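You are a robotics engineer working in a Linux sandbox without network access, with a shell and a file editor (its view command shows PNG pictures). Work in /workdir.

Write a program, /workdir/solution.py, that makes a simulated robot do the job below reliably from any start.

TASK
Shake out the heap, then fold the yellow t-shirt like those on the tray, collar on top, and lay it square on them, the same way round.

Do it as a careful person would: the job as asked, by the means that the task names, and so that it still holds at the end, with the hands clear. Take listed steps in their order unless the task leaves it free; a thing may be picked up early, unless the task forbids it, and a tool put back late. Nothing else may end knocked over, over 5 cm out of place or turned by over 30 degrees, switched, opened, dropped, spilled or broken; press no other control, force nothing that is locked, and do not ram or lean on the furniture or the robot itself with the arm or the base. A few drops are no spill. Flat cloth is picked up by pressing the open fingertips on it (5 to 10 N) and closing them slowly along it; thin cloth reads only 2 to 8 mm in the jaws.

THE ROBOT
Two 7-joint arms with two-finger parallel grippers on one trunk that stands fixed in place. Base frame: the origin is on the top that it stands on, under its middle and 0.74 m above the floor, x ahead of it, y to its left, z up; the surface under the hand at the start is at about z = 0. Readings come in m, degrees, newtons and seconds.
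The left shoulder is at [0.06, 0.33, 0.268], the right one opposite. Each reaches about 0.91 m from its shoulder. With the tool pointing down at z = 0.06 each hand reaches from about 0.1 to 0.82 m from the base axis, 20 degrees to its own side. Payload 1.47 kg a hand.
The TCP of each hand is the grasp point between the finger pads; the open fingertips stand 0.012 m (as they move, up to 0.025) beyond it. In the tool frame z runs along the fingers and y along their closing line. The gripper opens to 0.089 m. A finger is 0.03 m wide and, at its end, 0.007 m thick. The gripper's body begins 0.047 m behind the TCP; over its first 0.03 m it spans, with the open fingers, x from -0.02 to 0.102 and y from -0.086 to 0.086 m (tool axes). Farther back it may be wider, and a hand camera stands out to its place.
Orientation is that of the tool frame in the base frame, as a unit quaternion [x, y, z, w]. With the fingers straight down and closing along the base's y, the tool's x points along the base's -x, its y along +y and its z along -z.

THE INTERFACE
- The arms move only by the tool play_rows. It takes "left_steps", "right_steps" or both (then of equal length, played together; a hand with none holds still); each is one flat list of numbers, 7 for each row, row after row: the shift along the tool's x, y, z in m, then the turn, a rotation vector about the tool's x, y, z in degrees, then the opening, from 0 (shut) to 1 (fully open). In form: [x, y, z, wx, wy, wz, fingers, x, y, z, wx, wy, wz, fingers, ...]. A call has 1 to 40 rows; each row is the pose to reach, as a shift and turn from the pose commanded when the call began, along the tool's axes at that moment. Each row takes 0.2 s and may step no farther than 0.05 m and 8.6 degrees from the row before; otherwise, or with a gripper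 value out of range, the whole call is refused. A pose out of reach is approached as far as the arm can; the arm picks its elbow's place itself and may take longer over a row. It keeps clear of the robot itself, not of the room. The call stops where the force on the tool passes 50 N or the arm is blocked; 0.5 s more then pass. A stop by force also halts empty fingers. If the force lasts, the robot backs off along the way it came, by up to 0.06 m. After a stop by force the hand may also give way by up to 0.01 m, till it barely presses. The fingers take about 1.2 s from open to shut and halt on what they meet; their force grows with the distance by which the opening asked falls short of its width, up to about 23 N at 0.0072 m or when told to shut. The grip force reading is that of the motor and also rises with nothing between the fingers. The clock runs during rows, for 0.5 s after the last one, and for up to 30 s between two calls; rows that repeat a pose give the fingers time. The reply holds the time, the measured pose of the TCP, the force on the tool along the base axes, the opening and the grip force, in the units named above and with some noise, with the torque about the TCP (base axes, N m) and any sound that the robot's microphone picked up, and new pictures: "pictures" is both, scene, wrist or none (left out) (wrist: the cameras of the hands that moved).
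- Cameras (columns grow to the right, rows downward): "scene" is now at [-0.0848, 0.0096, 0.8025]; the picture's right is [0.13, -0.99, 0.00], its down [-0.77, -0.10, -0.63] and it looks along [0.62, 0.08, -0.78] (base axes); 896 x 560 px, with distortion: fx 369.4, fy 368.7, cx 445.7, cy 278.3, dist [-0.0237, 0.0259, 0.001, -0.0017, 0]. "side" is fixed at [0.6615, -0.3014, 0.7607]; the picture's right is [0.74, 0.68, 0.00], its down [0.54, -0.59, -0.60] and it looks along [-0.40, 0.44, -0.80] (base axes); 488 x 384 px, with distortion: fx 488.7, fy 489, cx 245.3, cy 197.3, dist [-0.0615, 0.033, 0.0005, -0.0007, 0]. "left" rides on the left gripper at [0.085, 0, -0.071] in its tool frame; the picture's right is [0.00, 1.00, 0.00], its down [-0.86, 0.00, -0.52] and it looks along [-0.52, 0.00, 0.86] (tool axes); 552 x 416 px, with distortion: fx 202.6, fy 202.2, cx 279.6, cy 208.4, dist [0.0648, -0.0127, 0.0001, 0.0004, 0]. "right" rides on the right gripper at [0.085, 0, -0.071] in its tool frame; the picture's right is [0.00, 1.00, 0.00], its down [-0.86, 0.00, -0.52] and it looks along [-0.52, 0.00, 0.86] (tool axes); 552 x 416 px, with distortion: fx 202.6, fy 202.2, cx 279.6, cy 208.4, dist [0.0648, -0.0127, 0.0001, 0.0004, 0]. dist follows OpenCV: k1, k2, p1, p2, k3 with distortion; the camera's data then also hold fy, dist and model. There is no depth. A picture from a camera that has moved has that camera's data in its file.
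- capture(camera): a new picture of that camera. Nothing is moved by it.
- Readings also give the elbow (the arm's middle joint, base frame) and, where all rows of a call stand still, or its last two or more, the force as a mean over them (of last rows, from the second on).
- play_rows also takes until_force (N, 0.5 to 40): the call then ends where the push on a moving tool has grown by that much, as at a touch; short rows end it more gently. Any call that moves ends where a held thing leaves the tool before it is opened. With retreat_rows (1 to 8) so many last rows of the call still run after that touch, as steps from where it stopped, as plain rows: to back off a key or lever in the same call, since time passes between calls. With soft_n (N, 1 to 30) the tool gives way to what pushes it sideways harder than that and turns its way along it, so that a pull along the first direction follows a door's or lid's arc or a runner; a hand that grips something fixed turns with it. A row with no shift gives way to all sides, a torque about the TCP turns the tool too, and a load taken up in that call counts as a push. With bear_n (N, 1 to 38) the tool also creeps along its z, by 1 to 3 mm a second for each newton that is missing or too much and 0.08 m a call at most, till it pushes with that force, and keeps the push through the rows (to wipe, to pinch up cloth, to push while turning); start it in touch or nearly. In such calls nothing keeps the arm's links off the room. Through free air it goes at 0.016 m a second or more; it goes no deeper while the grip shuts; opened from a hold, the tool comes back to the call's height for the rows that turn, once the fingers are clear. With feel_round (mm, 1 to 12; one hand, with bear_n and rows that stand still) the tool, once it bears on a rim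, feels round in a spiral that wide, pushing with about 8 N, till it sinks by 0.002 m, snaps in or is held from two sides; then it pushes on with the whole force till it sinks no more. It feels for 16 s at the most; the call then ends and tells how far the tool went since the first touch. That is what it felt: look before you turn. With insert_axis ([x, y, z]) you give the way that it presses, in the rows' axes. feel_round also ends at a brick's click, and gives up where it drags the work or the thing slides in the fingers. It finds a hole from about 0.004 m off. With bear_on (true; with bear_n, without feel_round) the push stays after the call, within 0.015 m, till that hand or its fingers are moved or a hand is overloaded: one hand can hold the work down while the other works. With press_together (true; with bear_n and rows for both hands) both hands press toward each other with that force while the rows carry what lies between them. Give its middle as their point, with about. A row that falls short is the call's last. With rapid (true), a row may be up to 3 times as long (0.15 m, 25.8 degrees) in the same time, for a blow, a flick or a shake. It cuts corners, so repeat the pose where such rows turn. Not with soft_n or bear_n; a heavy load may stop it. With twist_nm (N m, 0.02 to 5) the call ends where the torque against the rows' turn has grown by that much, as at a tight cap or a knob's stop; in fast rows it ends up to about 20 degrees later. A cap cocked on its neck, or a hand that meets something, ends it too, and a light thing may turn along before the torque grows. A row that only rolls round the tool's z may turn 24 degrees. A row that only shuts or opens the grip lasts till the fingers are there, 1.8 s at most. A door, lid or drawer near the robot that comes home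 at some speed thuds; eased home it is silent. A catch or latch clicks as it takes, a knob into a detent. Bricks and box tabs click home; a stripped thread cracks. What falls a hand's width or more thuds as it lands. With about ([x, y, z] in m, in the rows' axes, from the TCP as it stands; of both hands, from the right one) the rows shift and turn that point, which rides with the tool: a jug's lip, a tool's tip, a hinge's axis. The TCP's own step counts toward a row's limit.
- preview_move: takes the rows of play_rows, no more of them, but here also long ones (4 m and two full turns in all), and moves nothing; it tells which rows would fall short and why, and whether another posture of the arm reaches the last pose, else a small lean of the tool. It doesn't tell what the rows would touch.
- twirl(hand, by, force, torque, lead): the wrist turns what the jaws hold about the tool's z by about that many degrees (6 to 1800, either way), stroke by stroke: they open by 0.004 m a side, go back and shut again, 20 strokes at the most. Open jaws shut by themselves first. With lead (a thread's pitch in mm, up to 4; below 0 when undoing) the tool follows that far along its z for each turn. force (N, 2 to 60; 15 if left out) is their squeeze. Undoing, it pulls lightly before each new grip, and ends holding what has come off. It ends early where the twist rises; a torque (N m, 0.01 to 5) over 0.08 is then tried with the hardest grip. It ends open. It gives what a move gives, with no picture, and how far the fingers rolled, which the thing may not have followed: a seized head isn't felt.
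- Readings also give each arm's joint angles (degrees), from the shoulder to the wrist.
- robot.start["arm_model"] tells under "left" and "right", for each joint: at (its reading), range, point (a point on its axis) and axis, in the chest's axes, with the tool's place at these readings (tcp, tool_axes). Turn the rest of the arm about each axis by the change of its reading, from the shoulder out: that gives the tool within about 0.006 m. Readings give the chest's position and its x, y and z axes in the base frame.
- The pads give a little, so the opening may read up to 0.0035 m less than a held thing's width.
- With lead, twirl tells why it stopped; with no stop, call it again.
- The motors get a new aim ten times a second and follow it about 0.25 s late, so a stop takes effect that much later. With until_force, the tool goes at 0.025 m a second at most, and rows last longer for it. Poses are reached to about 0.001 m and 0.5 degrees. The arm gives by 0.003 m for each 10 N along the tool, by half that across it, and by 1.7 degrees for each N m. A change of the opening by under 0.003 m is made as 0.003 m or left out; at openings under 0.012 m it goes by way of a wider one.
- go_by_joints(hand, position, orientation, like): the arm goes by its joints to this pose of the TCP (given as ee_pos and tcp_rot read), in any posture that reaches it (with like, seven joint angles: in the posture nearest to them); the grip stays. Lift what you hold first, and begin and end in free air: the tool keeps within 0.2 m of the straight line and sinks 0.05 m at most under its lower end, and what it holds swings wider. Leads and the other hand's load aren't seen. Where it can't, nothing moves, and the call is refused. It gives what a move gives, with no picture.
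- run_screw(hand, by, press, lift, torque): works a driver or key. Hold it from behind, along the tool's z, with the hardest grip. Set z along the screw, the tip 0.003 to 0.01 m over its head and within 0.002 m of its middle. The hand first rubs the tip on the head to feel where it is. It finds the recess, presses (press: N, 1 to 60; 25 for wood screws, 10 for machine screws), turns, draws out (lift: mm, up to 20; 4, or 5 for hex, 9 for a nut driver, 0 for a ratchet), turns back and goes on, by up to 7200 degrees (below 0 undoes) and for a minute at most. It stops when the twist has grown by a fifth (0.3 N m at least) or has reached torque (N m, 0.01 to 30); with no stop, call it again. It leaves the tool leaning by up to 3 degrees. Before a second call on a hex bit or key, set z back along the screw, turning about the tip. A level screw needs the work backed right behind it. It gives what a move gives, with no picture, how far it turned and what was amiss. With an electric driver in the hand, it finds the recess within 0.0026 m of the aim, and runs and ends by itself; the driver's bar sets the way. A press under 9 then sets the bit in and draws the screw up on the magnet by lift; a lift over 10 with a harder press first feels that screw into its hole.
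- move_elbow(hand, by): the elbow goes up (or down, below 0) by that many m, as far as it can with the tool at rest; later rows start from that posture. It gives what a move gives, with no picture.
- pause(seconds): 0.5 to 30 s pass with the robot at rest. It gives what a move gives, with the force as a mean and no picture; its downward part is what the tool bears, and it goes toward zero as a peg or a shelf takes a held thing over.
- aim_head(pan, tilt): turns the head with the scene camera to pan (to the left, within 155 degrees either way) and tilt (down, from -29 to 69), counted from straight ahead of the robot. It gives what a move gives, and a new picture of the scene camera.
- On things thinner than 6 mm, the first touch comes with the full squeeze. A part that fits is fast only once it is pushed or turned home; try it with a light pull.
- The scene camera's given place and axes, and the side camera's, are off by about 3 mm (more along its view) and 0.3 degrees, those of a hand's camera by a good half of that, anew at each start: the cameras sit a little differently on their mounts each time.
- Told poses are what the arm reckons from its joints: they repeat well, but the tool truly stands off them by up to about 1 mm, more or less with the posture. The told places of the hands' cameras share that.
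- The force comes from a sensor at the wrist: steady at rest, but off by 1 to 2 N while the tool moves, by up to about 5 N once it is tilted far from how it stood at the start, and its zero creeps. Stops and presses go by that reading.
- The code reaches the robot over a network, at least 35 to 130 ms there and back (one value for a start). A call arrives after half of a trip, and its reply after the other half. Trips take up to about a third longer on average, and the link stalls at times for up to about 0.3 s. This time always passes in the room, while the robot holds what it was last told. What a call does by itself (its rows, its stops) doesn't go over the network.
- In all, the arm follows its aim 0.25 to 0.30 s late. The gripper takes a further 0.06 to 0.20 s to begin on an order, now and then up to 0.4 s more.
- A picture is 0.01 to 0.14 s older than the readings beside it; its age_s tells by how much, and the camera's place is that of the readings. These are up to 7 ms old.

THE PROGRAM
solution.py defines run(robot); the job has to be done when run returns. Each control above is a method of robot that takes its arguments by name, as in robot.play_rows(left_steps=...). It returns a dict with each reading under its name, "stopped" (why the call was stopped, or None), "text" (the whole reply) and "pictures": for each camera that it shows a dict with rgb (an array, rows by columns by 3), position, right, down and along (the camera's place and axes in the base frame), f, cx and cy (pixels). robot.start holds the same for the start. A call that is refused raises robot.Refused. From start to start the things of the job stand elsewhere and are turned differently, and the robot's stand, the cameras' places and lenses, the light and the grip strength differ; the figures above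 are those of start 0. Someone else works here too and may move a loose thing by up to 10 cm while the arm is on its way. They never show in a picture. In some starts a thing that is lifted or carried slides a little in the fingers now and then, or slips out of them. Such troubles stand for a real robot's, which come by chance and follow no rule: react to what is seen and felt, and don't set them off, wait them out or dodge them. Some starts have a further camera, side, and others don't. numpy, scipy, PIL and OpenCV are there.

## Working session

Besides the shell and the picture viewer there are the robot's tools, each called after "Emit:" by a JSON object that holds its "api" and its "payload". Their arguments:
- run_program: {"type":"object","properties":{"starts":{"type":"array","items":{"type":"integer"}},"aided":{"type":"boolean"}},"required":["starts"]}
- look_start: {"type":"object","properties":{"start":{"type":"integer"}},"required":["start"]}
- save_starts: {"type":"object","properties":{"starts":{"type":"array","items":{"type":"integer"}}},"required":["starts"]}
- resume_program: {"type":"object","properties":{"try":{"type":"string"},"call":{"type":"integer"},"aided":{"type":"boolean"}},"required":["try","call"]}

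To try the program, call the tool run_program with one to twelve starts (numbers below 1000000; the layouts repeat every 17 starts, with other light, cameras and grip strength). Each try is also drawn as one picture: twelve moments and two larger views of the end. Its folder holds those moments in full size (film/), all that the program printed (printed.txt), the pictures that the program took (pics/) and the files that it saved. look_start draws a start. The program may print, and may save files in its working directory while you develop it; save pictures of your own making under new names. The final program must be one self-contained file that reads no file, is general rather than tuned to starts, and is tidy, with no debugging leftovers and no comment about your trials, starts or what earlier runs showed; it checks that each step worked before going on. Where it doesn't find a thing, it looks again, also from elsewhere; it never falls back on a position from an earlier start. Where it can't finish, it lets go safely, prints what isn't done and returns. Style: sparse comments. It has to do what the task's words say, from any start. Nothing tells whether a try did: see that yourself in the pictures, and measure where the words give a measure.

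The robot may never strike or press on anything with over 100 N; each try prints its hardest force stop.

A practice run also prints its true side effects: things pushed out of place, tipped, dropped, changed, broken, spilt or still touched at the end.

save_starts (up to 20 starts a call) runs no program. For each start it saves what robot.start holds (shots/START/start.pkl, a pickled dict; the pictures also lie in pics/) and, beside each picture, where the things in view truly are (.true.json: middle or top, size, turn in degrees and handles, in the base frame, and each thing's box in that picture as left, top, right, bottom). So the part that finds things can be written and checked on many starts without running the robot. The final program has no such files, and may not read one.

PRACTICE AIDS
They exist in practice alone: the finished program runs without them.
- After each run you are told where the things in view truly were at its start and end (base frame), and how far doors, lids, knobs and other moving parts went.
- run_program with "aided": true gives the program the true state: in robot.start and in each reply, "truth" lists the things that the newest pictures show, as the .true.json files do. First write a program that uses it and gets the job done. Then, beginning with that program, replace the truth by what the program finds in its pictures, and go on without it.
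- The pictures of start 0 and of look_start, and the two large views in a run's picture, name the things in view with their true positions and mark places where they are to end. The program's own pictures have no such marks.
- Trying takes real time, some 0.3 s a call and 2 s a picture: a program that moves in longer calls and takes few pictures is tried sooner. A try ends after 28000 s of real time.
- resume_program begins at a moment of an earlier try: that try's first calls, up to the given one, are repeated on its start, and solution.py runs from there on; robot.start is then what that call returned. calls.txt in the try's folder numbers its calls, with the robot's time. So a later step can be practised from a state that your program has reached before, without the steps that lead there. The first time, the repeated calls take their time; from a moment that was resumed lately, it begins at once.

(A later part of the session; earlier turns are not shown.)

```bash
cd /workdir && ls && wc -l src/*.py && cat src/a_base.py src/b_see.py
```

```text
__pycache__
build.py
gaps.py
geo.py
kin.py
lib.py
mont.py
pick.py
pics
prog.py
room.py
runs
shots
show.py
solution.py
src
start0
t1.py
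t2.py
t3.py
t_arm.py
t_bad.py
t_ctl.py
t_fit.py
t_ims.py
t_mock.py
t_wall.py
tail.py
view.py
   73 src/a_base.py
  132 src/b_see.py
   67 src/c_arm.py
  115 src/d_room.py
  139 src/e_plan.py
  166 src/f_arms.py
  174 src/g_carry.py
  151 src/h_shirt.py
  397 src/i_job.py
 1414 total
"""Shake out a t-shirt, fold it like those on the tray and lay it on them."""
import collections
import itertools

import cv2
import numpy as np
from scipy import ndimage, optimize
from scipy.spatial.transform import Rotation

HANDS = ("left", "right")
OTHER = {"left": "right", "right": "left"}
SIDE = {"left": 1, "right": -1}
UP = np.array([0.0, 0.0, 1.0])
INFEASIBLE = 200
TRAVEL_HEIGHT = 0.15


class Setback(Exception):
    """A step did not work out; the shirt has to be looked at anew."""


class Moved(Exception):
    """A thing is no longer where it was seen."""


class Hopeless(Exception):
    """The job cannot be finished."""


def log(*a): open("log.txt", "a").write(" ".join(str(np.round(x, 3).tolist() if isinstance(x, (np.ndarray, float)) else x) for x in a) + "\n")  # DEV


def norm(v):
    return np.linalg.norm(v, axis=-1)


def dot(a, b):
    return (a * b).sum(-1)


def unit(v):
    return v / np.maximum(norm(v), 1e-9)[..., None]


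def heading(degrees):
    return np.stack([np.cos(np.radians(degrees)), np.sin(np.radians(degrees))], -1)


def bearing(v):
    return np.degrees(np.arctan2(v[..., 1], v[..., 0]))


def wrap(degrees):
    return (degrees + 180) % 360 - 180


def at(xy, z):
    xy = np.asarray(xy, float)[..., :2]
    return np.concatenate([xy, np.broadcast_to(z, xy.shape[:-1])[..., None]], -1)


def turned(points, degrees):
    c, s = heading(degrees)
    return np.asarray(points) @ np.array([[c, s], [-s, c]])


def short_of(value, limit):
    return np.maximum(limit - value, 0)


def segment_distance(points, a, b):
    t = np.clip(dot(points - a, b - a) / dot(b - a, b - a), 0, 1)
    return norm(points - a - t[..., None] * (b - a))


# ---------------------------------------------------------------- pictures

def project(picture, points):
    """Pixel columns and rows of base-frame points; far outside for those not in view."""
    rays = points - picture["position"]
    depth = rays @ picture["along"]
    x, y = (rays @ picture[axis] / np.maximum(depth, 1e-3) for axis in ("right", "down"))
    k1, k2, p1, p2, k3 = picture.get("dist", [0] * 5)
    r2 = x * x + y * y
    radial = np.polyval([k3, k2, k1, 1], np.minimum(r2, 3.5))
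    pixels = np.stack([(x * radial + 2 * p1 * x * y + p2 * (r2 + 2 * x * x)) * picture["f"] + picture["cx"],
                       (y * radial + p1 * (r2 + 2 * y * y) + 2 * p2 * x * y) * picture.get("fy", picture["f"])
                       + picture["cy"]], -1)
    return np.where(((depth > 0.01) & (r2 < 3.5))[..., None], pixels, -1e4).astype(np.float32)


def sample(image, pixels):
    """Values of an image at an array of pixels, not a number outside it."""
    return cv2.remap(image, pixels.astype(np.float32), None, cv2.INTER_LINEAR, borderValue=[np.nan] * 3)


def colours(picture):
    """Logarithms of red over green, of blue over green, and of the brightness."""
    red, green, blue = cv2.split(np.log(cv2.GaussianBlur(picture["rgb"].astype(np.float32), (0, 0), 0.7) + 4))
    return cv2.merge([red - green, blue - green, green])


def find_table_edge(picture, facings, depths):
    """How clear the straight edge is at which the wood ends, its bearing and its distance."""
    tints = colours(picture)
    warmth = cv2.GaussianBlur(tints[..., 0] - tints[..., 1], (0, 0), 1.0)
    depths, sideways = np.arange(*depths, 0.004), np.arange(-1.1, 1.1, 0.01)

    def edge(facing):
        points = depths[:, None, None] * heading(facing) + sideways[:, None] * heading(facing - 90)
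        s = sample(warmth, project(picture, at(points, 0)))
        step = np.minimum(s[:-6] - s[6:], 2 * np.minimum(s[2:-4] - s[4:-2], 0.15))
        clarity = np.nan_to_num(np.clip(step, -0.1, 0.3)).sum(1) * 0.01
        return clarity.max(), facing, depths[3 + clarity.argmax()]

    rough = max(map(edge, facings))[1]
    return max(map(edge, rough + np.arange(-1.5, 1.6, 0.25)))


class View:
    """A picture redrawn as if seen from straight above, for things at a given height."""

    def __init__(self, picture, centre, half, height, cell=0.002):
        self.picture, self.height, self.cell = picture, height, cell
        self.origin = np.asarray(centre[:2], float) - half
        count = int(2 * half / cell)
        self.points = self.origin + cell * np.stack(np.meshgrid(np.arange(count), np.arange(count)), -1)
        tints = colours(picture)
        redness, blueness = tints[..., 0], tints[..., 1]
        wood = blueness[(redness > 0.14) & (blueness > -0.6) & (blueness < -0.1)]
        limit = (np.median(wood) if wood.size > 500 else -0.29) - 0.33
        self.tints = sample(tints, project(picture, at(self.points, height)))
        redness, blueness, brightness = cv2.split(self.tints)
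        self.yellow = (blueness < limit) & (redness > -0.05) & (redness < 0.85) & (brightness > 3)

    def pixels(self, points):
        return (points - self.origin) / self.cell

    def values(self, image, points):
        return sample(image.astype(np.float32), self.pixels(points).reshape(-1, points.shape[-2], 2)).reshape(
            points.shape[:-1] + image.shape[2:])

    def covered(self, corners):
        """What a convex body with these corners hides."""
        eye = np.asarray(self.picture["position"])
        shadow = eye + (corners - eye) * (eye[2] - self.height) / (eye[2] - corners[:, 2:])
        mask = np.zeros(self.yellow.shape, np.uint8)
        return cv2.fillConvexPoly(mask, cv2.convexHull(self.pixels(shadow[:, :2]).round().astype(np.int32)), 1) > 0

    def blobs(self, ignore=False, least=0.004):
        """Masks of the yellow things, largest first."""
        mask = ndimage.binary_opening(self.yellow & ~np.asarray(ignore), np.ones((3, 3)))
        labels, count = ndimage.label(ndimage.binary_fill_holes(ndimage.binary_closing(mask, iterations=2)))
        areas = np.bincount(labels.ravel(), minlength=count + 1)[1:] * self.cell ** 2
        return [labels == k + 1 for k in np.argsort(-areas) if areas[k] > least]


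FLAGS = np.array([[0.002, 0.056], [-0.001, 0.028], [-0.003, 0], [-0.001, -0.028], [0.002, -0.056]])
FLAG_TINTS = np.array([[0.6, 0.6, -0.6], [-0.3, 1.0, -0.6], [-0.22, 0.95, 0.2], [-0.45, 0.45, -0.25], [0.6, 0.6, -0.6]])


def find_bunting(view, mask):
    """The place of the print's row of flags, pointing to the collar, and the share of them that is seen."""
    tints = np.nan_to_num(view.tints - np.nanmedian(view.tints[mask], axis=0))
    tints[..., 2] -= cv2.medianBlur(np.clip(tints[..., 2] * 60 + 128, 0, 255).astype(np.uint8), 21) / 60 - 128 / 60
    inside = ndimage.binary_erosion(mask, iterations=2)
    likeness = []
    for tint in FLAG_TINTS:
        amount = tints @ tint / (tint @ tint)
        stray = norm(tints - amount[..., None] * tint) / norm(tint)
        likeness.append(cv2.GaussianBlur((np.clip(amount - 1.5 * stray, 0, 0.6) * inside).astype(np.float32), (0, 0), 1.5))

    def score(places):
        flags = placed(FLAGS, places)
        return sum(np.sqrt(np.nan_to_num(view.values(image, flags[:, k:k + 1]))[:, 0] / 0.45)
                   for k, image in enumerate(likeness)) / len(FLAGS)

    seeds = [(view.points[point], k) for k, image in enumerate(likeness[:4]) for point in strongest(image)]
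    places = np.array([np.r_[point - turned(FLAGS[k], angle), angle] for point, k in seeds for angle in range(0, 360, 5)])
    best = places[score(places).argmax()]
    places = best + np.array(list(itertools.product(*[np.linspace(-0.005, 0.005, 11)] * 2, range(-5, 6))))
    scores = score(places)
    return places[scores > scores.max() - 0.01].mean(0), scores.max()


def strongest(image, count=3):
    peaks = np.argwhere(image == ndimage.maximum_filter(image, 7))
    return [tuple(peak) for peak in peaks[np.argsort(-image[tuple(peaks.T)])[:count]]]


def find_tray(picture, guess, reach=0.03):
    """The place of the tray's rim near a guess, and how clearly it stands out from the wood."""
    view = View(picture, guess, 0.25, 0.011, 0.001)
    paleness = cv2.GaussianBlur(np.clip(view.tints[..., 2], 3.3, None) - 2 * view.tints[..., 0], (0, 0), 0.8)
    paleness[view.yellow] = np.nan
    run, ones = np.linspace(-0.92, 0.92, 24), np.ones(24)
    edges = np.array([np.c_[ones, run], np.c_[-ones, run], np.c_[run, ones], np.c_[run, -ones]]).reshape(-1, 2)
    inner, outer = (edges * (TRAY_HALF + margin) for margin in (-0.0025, 0.0025))
    best = np.asarray(guess, float)
    for shift, turn in ((reach, 260 * reach), (0.004, 1.5)):
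        places = best + np.array(list(itertools.product(*[np.linspace(-shift, shift, 17)] * 2, np.linspace(-turn, turn, 13))))
        steps = view.values(paleness, placed(inner, places)) - view.values(paleness, placed(outer, places))
        scores = np.nan_to_num(np.tanh(steps / 0.45)).reshape(len(places), 4, -1).mean(-1)
        best, sides = places[scores.sum(1).argmax()], scores[scores.sum(1).argmax()]
    return best, sides
```

```bash
cd /workdir && cat src/c_arm.py src/d_room.py src/e_plan.py
```

```text
# ---------------------------------------------------------------- arm model

UPPER_ARM, FOREARM = (0.293, 0.0525), (0.3425, 0.0775)
WRIST_BACK, WRIST_OUT = 0.247, 0.076
LINK_RADII = np.array([0.058, 0.056, 0.056, 0.058, 0.055, 0.052, 0.044, 0.044, 0.047, 0.047,
                       0.046, 0.044, 0.044, 0.03, 0.03, 0.026, 0.028, 0.016])
HAND_LINKS, ROLLING_LINKS = slice(10, None), slice(13, 17)
TIP = 0.024
LEANS = np.vstack([[0, 0]] + [size * heading(np.arange(n) * 360 / n) for size, n in ((12, 8), (24, 12), (36, 12))])


def tool_frames(yaw, lean):
    """Tool axes (columns) for a camera bearing and a level vector by which the fingers lean."""
    lean = np.asarray(lean, float)
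    yaw = np.broadcast_to(yaw, lean.shape[:-1])
    x = at(heading(yaw), 0)
    upright = np.stack([x, np.cross(-UP, x), np.broadcast_to(-UP, x.shape)], -1)
    tip = Rotation.from_rotvec(np.cross(-UP, at(lean, 0)).reshape(-1, 3), degrees=True)
    return tip.as_matrix().reshape(upright.shape) @ upright


class Posture:
    """Elbow-up postures of one arm for any number of tool poses."""

    def __init__(self, hand, shoulder, tcp, axes):
        x, y, z = axes[..., 0], axes[..., 1], axes[..., 2]
        upper, fore = np.hypot(*UPPER_ARM), np.hypot(*FOREARM)
        upper_kink, fore_kink = np.arctan2(*UPPER_ARM[::-1]), np.arctan2(*FOREARM[::-1])
        back = tcp - WRIST_BACK * z
        forearm = unit(at(tcp - shoulder, 0))
        for _ in range(6):
            out = unit(forearm - dot(forearm, z)[..., None] * z)
            wrist = back - WRIST_OUT * out
            reach = wrist - shoulder
            ahead = unit(at(reach, 0))
            span = np.clip(norm(reach), 0.08, upper + fore - 1e-3)
            inner = np.arccos((upper ** 2 + fore ** 2 - span ** 2) / (2 * upper * fore))
            pitch = np.arctan2(norm(reach[..., :2]), reach[..., 2]) - np.arccos(
                (upper ** 2 + span ** 2 - fore ** 2) / (2 * upper * span))

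            def along(angle):
                return np.sin(angle)[..., None] * ahead + np.cos(angle)[..., None] * UP

            fore_pitch = pitch + np.pi - inner + fore_kink
            forearm = along(fore_pitch)
        elbow = shoulder + upper * along(pitch)
        across = np.cross(UP, ahead)
        hinge = np.cross(out, z)
        mirror = -SIDE[hand]
        self.joints = np.stack([
            mirror * bearing(ahead), np.degrees(pitch - upper_kink), 0 * pitch,
            np.degrees(fore_pitch - pitch + upper_kink),
            mirror * np.degrees(np.arctan2(dot(np.cross(across, hinge), forearm), dot(across, hinge))),
            np.degrees(np.arccos(np.clip(dot(forearm, z), -1, 1))),
            mirror * np.degrees(np.arctan2(dot(np.cross(out, x), z), dot(out, x)))], -1)
        self.spare = upper + fore - norm(reach)
        self.radius = np.where(dot(ahead, tcp - shoulder) > 0, 1, -1) * norm(reach[..., :2])
        outward = SIDE[hand] * across
        self.links = np.stack([
            shoulder - 0.065 * outward, shoulder + 0.13 * along(pitch - upper_kink) - 0.025 * outward,
            shoulder + 0.22 * along(pitch - upper_kink), elbow, elbow + 0.065 * outward,
            wrist - 0.28 * forearm + 0.03 * outward, wrist - 0.19 * forearm, wrist - 0.11 * forearm,
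            wrist - 0.04 * forearm - 0.035 * SIDE[hand] * hinge, wrist,
            back, tcp - 0.185 * z, tcp - 0.125 * z, tcp - 0.07 * z + 0.03 * y, tcp - 0.07 * z - 0.03 * y,
            tcp + 0.09 * x - 0.08 * z, tcp - 0.05 * x - 0.125 * z, tcp], -2)


# ---------------------------------------------------------------- room

RAIL_DEPTH, RAIL_BOTTOM = 0.085, 0.375
HEAD_POST = np.array([[0, 0, 0], [-0.085, 0, 0.8]])
TRAY_HALF = np.array([0.15, 0.1225])


def strain(value, comfortable, limit):
    """0 while the value is comfortable, 1 at its limit."""
    return np.maximum((value - comfortable) / (limit - comfortable), 0)


def worst(*strains):
    return np.max(np.broadcast_arrays(*strains), axis=0)


def price(strains):
    return strains ** 2 + INFEASIBLE * (strains > 1)


def local(points, place):
    """Table points in the frame of a place (x, y, bearing)."""
    return turned(points[..., :2] - place[:2], -place[2])


def placed(points, places):
    """Points given in the frame of one or many places, on the table."""
    ahead = heading(places[..., None, 2])
    points = np.asarray(points, float)
    return places[..., None, :2] + points[..., :1] * ahead + points[..., 1:2] * ahead[..., ::-1] * [-1, 1]


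def patch(back, front, half_width):
    """Points that cover a rectangle."""
    along = np.linspace(back, front, int((front - back) / 0.05) + 2)
    across = np.linspace(-half_width, half_width, int(half_width / 0.025) + 2)
    return np.array(list(itertools.product(along, across)))


TRAY_CORNERS = TRAY_HALF * np.array(list(itertools.product((-1, 1), repeat=2)))
TRAY_AREA = patch(-TRAY_HALF[0], *TRAY_HALF)
TRAY_EDGE = TRAY_AREA[np.isclose(np.abs(TRAY_AREA), TRAY_HALF).any(1)]


def box_distance(points, place, half):
    over = np.abs(local(points, place)) - half
    return norm(np.maximum(over, 0)) + np.minimum(over.max(-1), 0)


class Room:
    """The walls, the robot's own fixed parts and the tray."""

    def __init__(self, shoulders, facing, depth):
        self.shoulders, self.facing, self.depth = shoulders, facing, depth
        self.normal, self.rightward = heading(facing), heading(facing - 90)
        self.left_end = shoulders["left"][:2] @ self.rightward - 0.08
        self.right_end, self.front = 0.8, depth - 0.7
        self.tray = None
        self.tables = {}

    def azimuth(self, hand, points):
        return bearing(points[..., :2] - self.shoulders[hand][:2])

    def crowding(self, points, tray=True):
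        """Strain of table points that something is to lie on."""
        sideways = points @ self.rightward
        gaps = [self.depth - points @ self.normal, self.right_end - sideways, sideways - self.left_end + 0.02,
                norm(points - [0.015, 0]) - 0.07, points @ self.normal - self.front]
        gaps += [norm(points - shoulder[:2]) - 0.075 for shoulder in self.shoulders.values()]
        if tray and self.tray is not None:
            gaps.append(box_distance(points, self.tray, TRAY_HALF) - 0.01)
        return strain(np.min(gaps, axis=0), 0.03, 0)

    def posture(self, hand, poses):
        axes = tool_frames(poses[..., 3], poses[..., 4:])
        return Posture(hand, self.shoulders[hand], poses[..., :3] - TIP * axes[..., 2], axes)

    def arm_strain(self, hand, posture, any_roll=False):
        links, joints = posture.links, posture.joints
        to_wall = self.depth - links[..., :2] @ self.normal
        gaps = np.min([
            to_wall, np.hypot(np.maximum(to_wall - RAIL_DEPTH, 0), short_of(links[..., 2], RAIL_BOTTOM)),
            self.right_end - links[..., :2] @ self.rightward, segment_distance(links, *HEAD_POST) - 0.05,
            norm(links - [0.045, 0, 0.09]) - 0.045], axis=0)
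        grip = links[..., HAND_LINKS, :]
        own = [segment_distance(grip, at(s, 0), s) - 0.06 for s in self.shoulders.values()]
        own += [norm(grip - links[..., k:k + 1, :]) - LINK_RADII[k] for k in range(3)]
        gaps[..., HAND_LINKS] = np.minimum(gaps[..., HAND_LINKS], np.min(own, axis=0))
        gaps -= LINK_RADII
        if any_roll:
            gaps[..., ROLLING_LINKS] = 1
        return worst(
            strain(gaps.min(-1), 0.04, 0.012), strain(posture.spare, 0.04, 0.012),
            strain(posture.radius, 0.12, 0.05), strain(np.abs(joints[..., 0]), 140, 165),
            strain(joints[..., 1], -80, -105), strain(joints[..., 3], 158, 173),
            strain(np.abs(joints[..., 4]), 70, 120), strain(joints[..., 5], 28, 12),
            0 if any_roll else strain(np.abs(joints[..., 6]), 120, 150))

    def effort(self, hand, tips):
        """A quick estimate of what it costs a hand to be at these points."""
        origin, cell = np.array([-0.3, -0.9, 0]), np.array([0.04, 0.04, 0.15])
        if hand not in self.tables:
            grid = origin + cell * np.moveaxis(np.indices((28, 36, 5)), 0, -1)
            best = np.full(grid.shape[:-1], 4.0)
            near = norm(grid - self.shoulders[hand]) < 0.9
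            poses = np.zeros((near.sum(), len(LEANS), 6))
            poses[..., :3], poses[..., 4:] = grid[near][:, None], LEANS
            cost = self.arm_strain(hand, self.posture(hand, poses), True) ** 2 + (norm(LEANS) / 45) ** 2
            cost[(grid[near][:, None, 2] == 0) & (norm(LEANS) > 13)] = 4
            best[near] = np.minimum(cost.min(-1), 4)
            self.tables[hand] = best + strain(norm((grid - self.shoulders[OTHER[hand]])[..., :2]), 0.33, 0.15) ** 2
        index = np.moveaxis((tips - origin) / cell, -1, 0)
        return ndimage.map_coordinates(self.tables[hand], index, order=1, mode="nearest")


# ---------------------------------------------------------------- planning

# A pose is the fingertips' x, y, z, the bearing of the hand's camera and the lean of the fingers.
# A waypoint adds how far the planner may change that lean, along and across the camera's bearing.
FIXED, ON_TABLE, SLIGHT, MODEST, FREE = (0, 0), (13, 0), (13, 13), (25, 25), (37, 37)


def waypoints(tips, yaw, leeway, lean=(0, 0)):
    tips = np.atleast_2d(tips)
    way = np.zeros((len(tips), 8))
    way[:, :3], way[:, 3], way[:, 4:6], way[:, 6:] = tips, yaw, lean, leeway
    return way


def staying(pose, count=1):
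    return np.tile(np.r_[pose[:6], FIXED], (count, 1))


def subdivided(ways, step, turn):
    """The hands' ways in equally many short steps, and where their original points went."""
    changes = [np.diff(way, axis=0) for way in ways.values()]
    counts = np.max([np.maximum(norm(d[:, :3]) / step, (np.abs(d[:, 3]) + norm(d[:, 4:6])) / turn)
                     for d in changes], axis=0)
    marks = np.r_[0, np.cumsum(np.maximum(np.ceil(counts), 1))].astype(int)
    steps = np.arange(marks[-1] + 1)
    return {hand: np.stack([np.interp(steps, marks, column) for column in way.T], -1)
            for hand, way in ways.items()}, marks


class Choices:
    """The leans that one hand may take at each of its waypoints, with their prices."""

    def __init__(self, room, hand, way, penalty):
        allowed = (np.abs(LEANS) <= way[:, None, 6:] + 1e-6).all(-1)
        point, lean = np.nonzero(allowed)
        poses = way[point, :6]
        poses[:, 4:] += placed(LEANS, at(0 * way[:, :2], way[:, 3]))[point, lean]
        posture = room.posture(hand, poses)
        cost = price(room.arm_strain(hand, posture)) + (norm(LEANS[lean]) / 45) ** 2
        self.poses, self.links, self.cost = [], [], []
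        for k in range(len(way)):
            here = np.flatnonzero(point == k)
            here = here[cost[here] < cost[here].min() + INFEASIBLE / 2]
            self.poses.append(poses[here])
            self.links.append(posture.links[here].astype(np.float32))
            self.cost.append(cost[here])
        self.cost[0] += penalty
        self.least = sum(c.min() for c in self.cost)

    def changes(self, k):
        swing = norm(self.poses[k - 1][:, None, 4:] - self.poses[k][:, 4:])
        return (swing / 35) ** 2 + 2 * (swing > 26)


def arm_gap(left, right):
    """Least distance between the arms for each pair of their postures."""
    reach = [norm(links - links[:1]).max(0) + LINK_RADII for links in (left, right)]
    a, b = np.nonzero(norm(left[0][:, None] - right[0]) - reach[0][:, None] - reach[1] < 0.04)
    if not len(a):
        return np.ones((len(left), len(right)))
    p, q = left[:, a].transpose(1, 0, 2), right[:, b].transpose(1, 0, 2)
    squares = dot(p, p)[:, :, None] + dot(q, q)[:, None] - 2 * p @ q.transpose(0, 2, 1)
    return (np.sqrt(np.abs(squares)) - (LINK_RADII[a] + LINK_RADII[b]).astype(np.float32)[:, None, None]).min(0)


def best_leans(left, right):
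    """The cheapest poses of both hands along their ways, by dynamic programming."""
    total, trail = 0, []
    for k in range(len(left.cost)):
        if k:
            by_left = total[:, None, :] + left.changes(k)[:, :, None]
            by_right = by_left.min(0)[:, :, None] + right.changes(k)
            trail.append((by_left.argmin(0), by_right.argmin(1)))
            total = by_right.min(1)
        near = strain(arm_gap(left.links[k], right.links[k]), 0.035, 0.008)
        total = total + left.cost[k][:, None] + right.cost[k] + price(near)
    picks = [np.unravel_index(total.argmin(), total.shape)]
    for from_left, from_right in reversed(trail):
        i, j = picks[0]
        picks.insert(0, (from_left[i, from_right[i, j]], from_right[i, j]))
    return total.min(), {hand: np.array([poses[pick[n]] for poses, pick in zip(choices.poses, picks)])
                         for n, (hand, choices) in enumerate(zip(HANDS, (left, right)))}


class Plan:
    """Poses for both hands; each may be rolled by any of the given angles, the first two preferred."""

    def __init__(self, room, ways, rolls=None):
        ways, self.marks = subdivided(ways, 0.09, 25)
        options = [[Choices(room, hand, ways[hand] + np.eye(8)[3] * roll, 3.0 * (n > 1))
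                    for n, roll in enumerate((rolls or {}).get(hand, [0]))] for hand in HANDS]
        self.cost, self.poses = np.inf, None
        for left, right in sorted(itertools.product(*options), key=lambda pair: pair[0].least + pair[1].least):
            if left.least + right.least < min(self.cost, np.inf if self.poses is None else INFEASIBLE):
                cost, poses = best_leans(left, right)
                if cost < self.cost:
                    self.cost, self.poses = cost, poses
        self.feasible = self.cost < INFEASIBLE

    def pose(self, hand, key):
        return self.poses[hand][self.marks[key]]

    def leg(self, first, last, hands):
        return {hand: self.poses[hand][self.marks[first] + 1:self.marks[last] + 1] for hand in hands}


def travel_way(room, hand, start, goal):
    """Eight waypoints through free air: up, across and down, never winding the wrist through its stop."""
    share = np.linspace(0, 1, 6)[:, None]
    ends = np.array([start[:3], goal[:3]])
    if np.allclose(start, goal):
        return staying(start, 8)
    if norm(ends[0, :2] - ends[1, :2]) > 0.04:
        ends[:, 2] = np.maximum(ends[:, 2], TRAVEL_HEIGHT)
    tips = ends[0] + share * (ends[1] - ends[0])
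    base, azimuths = room.shoulders[hand][:2], room.azimuth(hand, ends)
    if abs(azimuths[1] - azimuths[0]) > 60:
        radii = norm(ends[:, :2] - base)
        tips[:, :2] = base + (radii[0] + share * np.diff(radii)) * heading(azimuths[0] + share[:, 0] * np.diff(azimuths))
        tips[1:-1, :2] -= short_of(room.depth - tips[1:-1, :2] @ room.normal, 0.16)[:, None] * room.normal
    rolls = wrap(np.array([start[3], goal[3]]) - azimuths)
    way = waypoints(np.vstack([start[:3], tips, goal[:3]]), 0, FREE)
    way[:, 3] = room.azimuth(hand, way) + rolls[0] + np.r_[0, share[:, 0], 1] * np.diff(rolls)
    way[:2, 4:], way[-2:, 4:] = np.r_[start[4:6], FIXED], np.r_[goal[4:6], FIXED]
    way[1, 6:] = way[-2, 6:] = SLIGHT
    return way


def plan_travel(room, starts, goals):
    """Both hands at once where that is easy, else one after the other."""
    ways = {hand: travel_way(room, hand, starts[hand], goals.get(hand, starts[hand])) for hand in HANDS}
    plans = [Plan(room, ways)]
    for first in HANDS if len(goals) == 2 and not plans[0].feasible else ():
        second = OTHER[first]
        plans.append(Plan(room, {first: np.vstack([ways[first], staying(ways[first][-1], 7)]),
                                 second: np.vstack([staying(ways[second][0], 7), ways[second]])}))
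    return min(plans, key=lambda plan: plan.cost)
```

```bash
cd /workdir && cat src/f_arms.py src/g_carry.py
```

```text
# ---------------------------------------------------------------- moving

class Arms:
    """Plays planned poses on the robot and checks that they are reached."""

    def __init__(self, robot, room):
        self.robot, self.room, self.reading = robot, room, robot.start
        self.opening = {hand: 1.0 for hand in HANDS}
        self.rest = {hand: self.resting_pose(hand) for hand in HANDS}

    def resting_pose(self, hand):
        """Drawn in above the table, as far out of the head's view as the walls allow."""
        azimuths = SIDE[hand] * np.arange(10, -60, -5)
        tips = at(self.room.shoulders[hand][:2] + 0.21 * heading(azimuths), 0.28)
        poses = waypoints(tips, azimuths, FIXED)[:, :6]
        cost = price(self.room.arm_strain(hand, self.room.posture(hand, poses))) + 0.02 * np.arange(len(poses))
        return poses[cost.argmin()]

    def frame(self, hand):
        return np.array(self.reading[hand + "_ee_pos"], float), Rotation.from_quat(self.reading[hand + "_tcp_rot"])

    def pose(self, hand):
        tcp, rotation = self.frame(hand)
        x, _, z = rotation.as_matrix().T
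        lean = unit(z[:2]) * np.degrees(np.arccos(np.clip(-z[2], -1, 1)))
        along = tool_frames(0, lean).T @ x
        return np.r_[tcp + TIP * z, -bearing(along), lean]

    def poses(self):
        return {hand: self.pose(hand) for hand in HANDS}

    def holds(self, hand):
        return self.reading[hand + "_gripper_width"] > 0.0012

    def check_hold(self, hands):
        if not all(self.holds(hand) for hand in hands):
            raise Setback("the cloth is not in the fingers")

    def play(self, poses, step=0.045, linger=0, **options):
        """Goes through these poses; tells whether something stopped the hands."""
        ways = {}
        for hand, way in poses.items():
            way = np.vstack([self.pose(hand), np.atleast_2d(way)[:, :6]])
            way[0, 3] = way[1, 3] + wrap(way[0, 3] - way[1, 3])
            ways[hand] = way
        ways, _ = subdivided(ways, step, 8)
        ways = {hand: np.vstack([way[1:]] + [way[-1:]] * linger) for hand, way in ways.items()}
        for first in range(0, len(next(iter(ways.values()))), 40):
            part = {hand: way[first:first + 40] for hand, way in ways.items()}
            self.call(self.robot.play_rows, **{hand + "_steps": self.rows(hand, way) for hand, way in part.items()},
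                      **options)
            if "until_force" in options and self.reading["stopped"]:
                return True
            for hand, way in part.items():
                miss = self.pose(hand) - way[-1]
                if "bear_n" not in options and (norm(miss[:3]) > 0.025 or abs(wrap(miss[3])) + norm(miss[4:]) > 15):
                    log("short", hand, miss, self.reading["text"][:600])  # DEV
                    raise Setback(f"the {hand} hand did not get where it should")
        return False

    def rows(self, hand, way):
        tcp, rotation = self.frame(hand)
        axes = tool_frames(way[:, 3], way[:, 4:])
        shifts = rotation.inv().apply(way[:, :3] - TIP * axes[..., 2] - tcp)
        turns = (rotation.inv() * Rotation.from_matrix(axes)).as_rotvec(degrees=True)
        return np.c_[shifts, turns, np.broadcast_to(self.opening[hand], len(way))].ravel().tolist()

    def call(self, control, **arguments):
        try:
            self.reading = control(**arguments)
        except self.robot.Refused as refusal:
            raise Setback(f"a move was refused ({refusal})")
        for h in HANDS:  # DEV
            if h + "_steps" in arguments or arguments.get("hand") == h:  # DEV
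                log("   ", h[0], self.reading["t"], np.round(self.pose(h)[:3], 3), self.pose(h)[3:].round().astype(int), "F", self.reading[h + "_force"], "w", self.reading[h + "_gripper_width"], [round(v) for v in self.reading[h + "_joint angles"]], (self.reading["stopped"] or "")[:90])  # DEV

    def still_rows(self, openings, **options):
        steps = [value for opening in openings for value in [0.0] * 6 + [float(opening)]]
        self.call(self.robot.play_rows, **{hand + "_steps": steps for hand in options.pop("hands")}, **options)

    def set_opening(self, hands, opening):
        self.opening.update({hand: opening for hand in hands})
        self.still_rows([opening], hands=hands)

    def pinch(self, hands):
        """Presses the open fingertips on the cloth and closes them slowly along it."""
        opening = self.opening[hands[0]]
        self.opening.update({hand: 0.0 for hand in hands})
        self.still_rows([opening] * 3 + [opening / 2, 0], hands=hands, bear_n=7)

    def settle(self, hand, tolerance=14):
        """Brings the arm back to its elbow-up posture, from which it drifts as it moves."""
        pose = self.pose(hand)
        if np.abs(self.room.posture(hand, pose).joints - self.reading[hand + "_joint angles"]).max() > tolerance:
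            self.by_joints(hand, pose)

    def by_joints(self, hand, pose):
        axes = tool_frames(pose[3], pose[4:])
        self.call(self.robot.go_by_joints, hand=hand, position=(pose[:3] - TIP * axes[:, 2]).tolist(),
                  orientation=Rotation.from_matrix(axes).as_quat().tolist(), like=self.room.posture(hand, pose).joints.tolist())

    def travel(self, goals, opening=None):
        plan = plan_travel(self.room, self.poses(), goals)
        log("  travel", round(plan.cost, 1))  # DEV
        if opening is not None:
            self.opening.update({hand: opening for hand in goals})
        self.play({hand: plan.poses[hand][1:] for hand in goals})
        for hand in goals:
            self.settle(hand)

    def resting(self, hand):
        return norm(self.pose(hand)[:3] - self.rest[hand][:3]) < 0.02

    def park(self, hands=HANDS):
        goals = {hand: self.rest[hand] for hand in hands if not self.resting(hand)}
        if goals:
            self.travel(goals)

    def draw_in(self):
        """From any posture: first away from the walls, then into the resting posture."""
        for hand in HANDS:
            pose, rest = self.pose(hand), self.rest[hand]
            try:
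                self.play({hand: np.r_[rest[:2] + 0.03 * heading(rest[3] - SIDE[hand] * 45), rest[2:3], pose[3:]]})
            except Setback:
                pass
            self.by_joints(hand, rest)

    def withdraw(self):
        """Lets go of whatever the hands hold, as low as is safe, and parks them."""
        holding = [hand for hand in HANDS if self.opening[hand] == 0]
        try:
            if holding:
                self.play({hand: raised(self.pose(hand), -np.clip(self.pose(hand)[2] - 0.2, 0, 0.2)) for hand in holding})
        except Setback:
            pass
        try:
            self.set_opening(HANDS, 0.6)
            self.park()
        except Setback:
            self.draw_in()

    def shake(self, hands):
        top = {hand: self.pose(hand) for hand in hands}
        self.play({hand: [raised(pose, -0.12), pose] * 3 for hand, pose in top.items()}, step=0.14, linger=3, rapid=True)

    def stretch(self, widest):
        """Draws the hands apart till the cloth between them is taut; gives their distance."""
        def apart(gap):
            poses = self.poses()
            line = poses["left"][:3] - poses["right"][:3]
            return {hand: pose + np.r_[SIDE[hand] * unit(line) * (gap - norm(line)) / 2, 0, 0, 0]
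                    for hand, pose in poses.items()}

        if self.gap() < widest and self.play(apart(widest), step=0.02, until_force=2.5):
            self.play(apart(self.gap() - 0.01))
        return self.gap()

    def gap(self):
        return norm(self.pose("left")[:3] - self.pose("right")[:3])


def raised(pose, height):
    return pose + np.eye(6)[2] * height


# ---------------------------------------------------------------- carrying cloth

HOVER, PINCH, HANG = 0, 1, 7


def crossing(left, right):
    """Price of two hands standing behind each other, or on each other's side."""
    return strain(unit(left - right)[..., 1], 0.6, -0.6) ** 2


def pair_effort(room, points):
    """What it costs to pinch these pairs of table points, with whichever hand suits each."""
    return np.min([room.effort("left", at(points[..., k, :], 0)) + room.effort("right", at(points[..., 1 - k, :], 0))
                   + crossing(points[..., k, :], points[..., 1 - k, :]) for k in (0, 1)], axis=0)


def places_on_table(room):
    deep, wide, angle = np.meshgrid(room.depth - np.arange(0.03, 0.7, 0.02), np.arange(room.left_end, room.right_end, 0.04),
                                    room.facing + np.arange(-180, 180, 15), indexing="ij")
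    centres = deep.reshape(-1, 1) * room.normal + wide.reshape(-1, 1) * room.rightward
    return at(centres, angle.ravel())[room.crowding(centres, tray=False) < 1]


def pinching_way(point, height, yaw=0):
    return np.vstack([waypoints(at(point, height + 0.07), yaw, MODEST), waypoints(at(point, height), yaw, ON_TABLE)])


class Carry:
    """Pinching the cloth at one or two points, letting it hang, and laying it down at a place.

    The profile lists distances ahead of that place and heights; ahead is the bearing, on the cloth
    as it lies now, that is to point the way the hands move as they lay it.
    """

    def __init__(self, points, closings, ahead, profile, footprint, gap=None, height=0.008, rise=0.6, leeway=FREE,
                 on_tray=False):
        self.points, self.closings, self.ahead = np.atleast_2d(points), closings, ahead
        self.profile, self.footprint = np.array(profile, float), footprint
        self.height, self.rise, self.leeway, self.on_tray = height, rise, leeway, on_tray
        self.span = norm(self.points[0] - self.points[-1])
        self.gap = self.span if gap is None else gap
        self.start = np.r_[self.points.mean(0), ahead]
        self.sides = np.sign(local(self.points, self.start)[:, 1]) * (len(self.points) - 1)
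        self.assignments = [HANDS, HANDS[::-1]] if len(self.points) == 2 else [(hand,) for hand in HANDS]

    def laying_tips(self, n, places, gap):
        across = np.full(len(self.profile), self.sides[n] * gap / 2)
        return at(placed(np.c_[self.profile[:, 0], across], places), self.profile[:, 1])

    def laying_way(self, n, place, gap):
        tips = self.laying_tips(n, place, gap)
        way = waypoints(np.vstack([tips, tips[-1] + 0.07 * UP]), 0, self.leeway)
        way[-2:, 6:] = np.minimum(self.leeway, MODEST)
        return way

    def with_yaw(self, room, hand, way, yaw, turns):
        """Two hands turn with the cloth between them; a single one just keeps its wrist still."""
        if len(self.points) == 1:
            turns = room.azimuth(hand, way) - room.azimuth(hand, way[0])
        way[:, 3] = yaw + turns
        return way

    def plan(self, room, rest, hands, place):
        share = np.linspace(0, 1, HANG - PINCH)
        turns = wrap(place[2] - self.ahead) * np.clip((share - self.rise / 2) / (1 - self.rise / 2), 0, 1)
        hang = placed([[self.profile[0, 0], 0]], place)[0]
        middles = at(self.start[:2] + share[:, None] * (hang - self.start[:2]), self.ahead + turns)
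        heights = np.interp(share, [0, self.rise], [self.height + 0.09, self.profile[0, 1]])
        ways = {}
        for n, hand in enumerate(hands):
            point = self.points[n]
            lifted = placed([[0, self.sides[n] * min(self.span, self.gap) / 2]], middles)[:, 0]
            way = np.vstack([pinching_way(point, self.height), waypoints(at(lifted, heights), 0, self.leeway),
                             self.laying_way(n, place, self.gap)])
            ways[hand] = self.with_yaw(room, hand, way, 90, np.r_[0, 0, turns, [turns[-1]] * (len(self.profile) + 1)])
        rolls = {hand: np.add.outer(self.closings[n], [0, 180]).ravel() for n, hand in enumerate(hands)}
        return Plan(room, {hand: ways.get(hand, staying(rest[hand], len(way))) for hand in HANDS}, rolls)

    def plan_laying(self, room, poses, hands, place):
        gap = norm(poses[hands[0]][:3] - poses[hands[-1]][:3])
        ways = {hand: staying(pose, len(self.profile) + 2) for hand, pose in poses.items()}
        for n, hand in enumerate(hands):
            ways[hand][1:] = self.laying_way(n, place, gap)
            self.with_yaw(room, hand, ways[hand], poses[hand][3], 0)
        return Plan(room, ways)

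    def estimates(self, room, hands, places):
        tips = {hand: self.laying_tips(n, places, self.gap) for n, hand in enumerate(hands)}
        cost = sum(room.effort(hand, tips[hand]).max(-1) + room.effort(hand, at(self.points[n:n + 1], 0))
                   for n, hand in enumerate(hands))
        if len(hands) == 2:
            cost += crossing(tips["left"][:, -1], tips["right"][:, -1]) + (wrap(places[:, 2] - self.ahead) / 100) ** 2
            cost += crossing(*(self.points[hands.index(hand)] for hand in HANDS))
        return cost + 0.5 * norm(places[:, :2] - self.start[:2])

    def choose(self, room, rest, places, extra=0, follow_up=None, tries=24):
        """The hands, the place and the plan that suit best, or None."""
        extra = extra + np.zeros(len(places))
        kept = (extra < 4) & (np.abs(wrap(places[:, 2] - self.ahead)) < (110 if len(self.points) == 2 else 181))
        places, extra = places[kept], extra[kept]
        if not len(places):
            return None
        costs = np.array([self.estimates(room, hands, places) + extra for hands in self.assignments])
        kept = costs.min(0) < costs.min() + 8
        places, costs = places[kept], costs[:, kept]
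        costs += price(room.crowding(placed(self.footprint, places), not self.on_tray).max(-1))
        found = []
        for _ in range(tries):
            which, k = np.unravel_index(costs.argmin(), costs.shape)
            if costs[which, k] >= INFEASIBLE or len(found) == 3:
                break
            hands, place = self.assignments[which], places[k]
            plan = self.plan(room, rest, hands, place)
            cost = plan.cost + (follow_up(place) if follow_up and plan.feasible else 0)
            if cost < INFEASIBLE:
                found.append(Choice(cost / len(plan.poses["left"]) + costs[which, k], self, hands, place, plan))
            likeness = np.exp(-(norm(places[:, :2] - place[:2]) / 0.06) ** 2 - (wrap(places[:, 2] - place[2]) / 20) ** 2)
            costs[which] += 0.8 * likeness + 0.05 * (cost >= INFEASIBLE)
            costs[which, k] = INFEASIBLE
        return cheapest(found)


Choice = collections.namedtuple("Choice", "cost carry hands place plan")


def cheapest(choices):
    return min(filter(None, choices), key=lambda choice: choice.cost, default=None)


# ---------------------------------------------------------------- the tray by its rim

RIM, RIM_LEAN, RIM_HEIGHT = 0.1475, 18, 0.0065


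def rim_way(trays, end, height):
    """A hand on the rim at one end of the tray, leaning away from the pile."""
    trays = np.atleast_2d(trays)
    tips = at(placed([[end * RIM, 0]], trays)[:, 0], height)
    return waypoints(tips, trays[:, 2] + 90, FIXED, -end * RIM_LEAN * heading(trays[:, 2]))


def tray_paths(start, goal):
    """Straight and bowed ways from one place to another, with their prices."""
    share = np.linspace(0, 1, 9)[:, None]
    shift = np.r_[goal[:2] - start[:2], wrap(goal[2] - start[2])]
    arch = 4 * share * (1 - share)
    for bow, skew, twist in itertools.product(np.linspace(-0.45, 0.45, 13), (0, -0.6, 0.6), (0, -15, 15, -30, 30)):
        aside = bow * (1 + skew * (2 * share - 1)) * turned(shift[:2], 90)
        yield start + share * shift + arch * at(aside, twist), abs(bow) + 0.05 * abs(skew) + abs(twist) / 200


Haul = collections.namedtuple("Haul", "cost hand end path plan")


def plan_haul(room, rest, start, goal, keep_clear=None, tightest=0.8):
    """How to slide the tray from one place to another past everything else, or None."""
    paths = []
    for path, cost in tray_paths(start, goal):
        tight = room.crowding(placed(TRAY_EDGE, path), tray=False).max(-1)
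        if keep_clear is not None:
            tight = np.maximum(tight, [strain(box_distance(keep_clear, place, TRAY_HALF).min(), 0.04, 0.012) for place in path])
        if tight.max() <= max(tightest, tight[0] + 0.2, tight[-1] + 0.2):
            paths.append((cost + (tight ** 2).mean(), path))
    hauls = []
    for cost, path in sorted(paths, key=lambda item: item[0])[:12:3]:
        for hand, end in itertools.product(HANDS, (1, -1)):
            way = np.vstack([rim_way(path[0], end, 0.11), rim_way(path, end, RIM_HEIGHT), rim_way(path[-1], end, 0.11)])
            if room.effort(hand, way[:, :3]).max() < 3.9:
                plan = Plan(room, {hand: way, OTHER[hand]: staying(rest[OTHER[hand]], len(way))}, {hand: [0, 180]})
                if plan.feasible:
                    hauls.append(Haul(cost + plan.cost / len(way), hand, end, path, plan))
    return cheapest(hauls)
```

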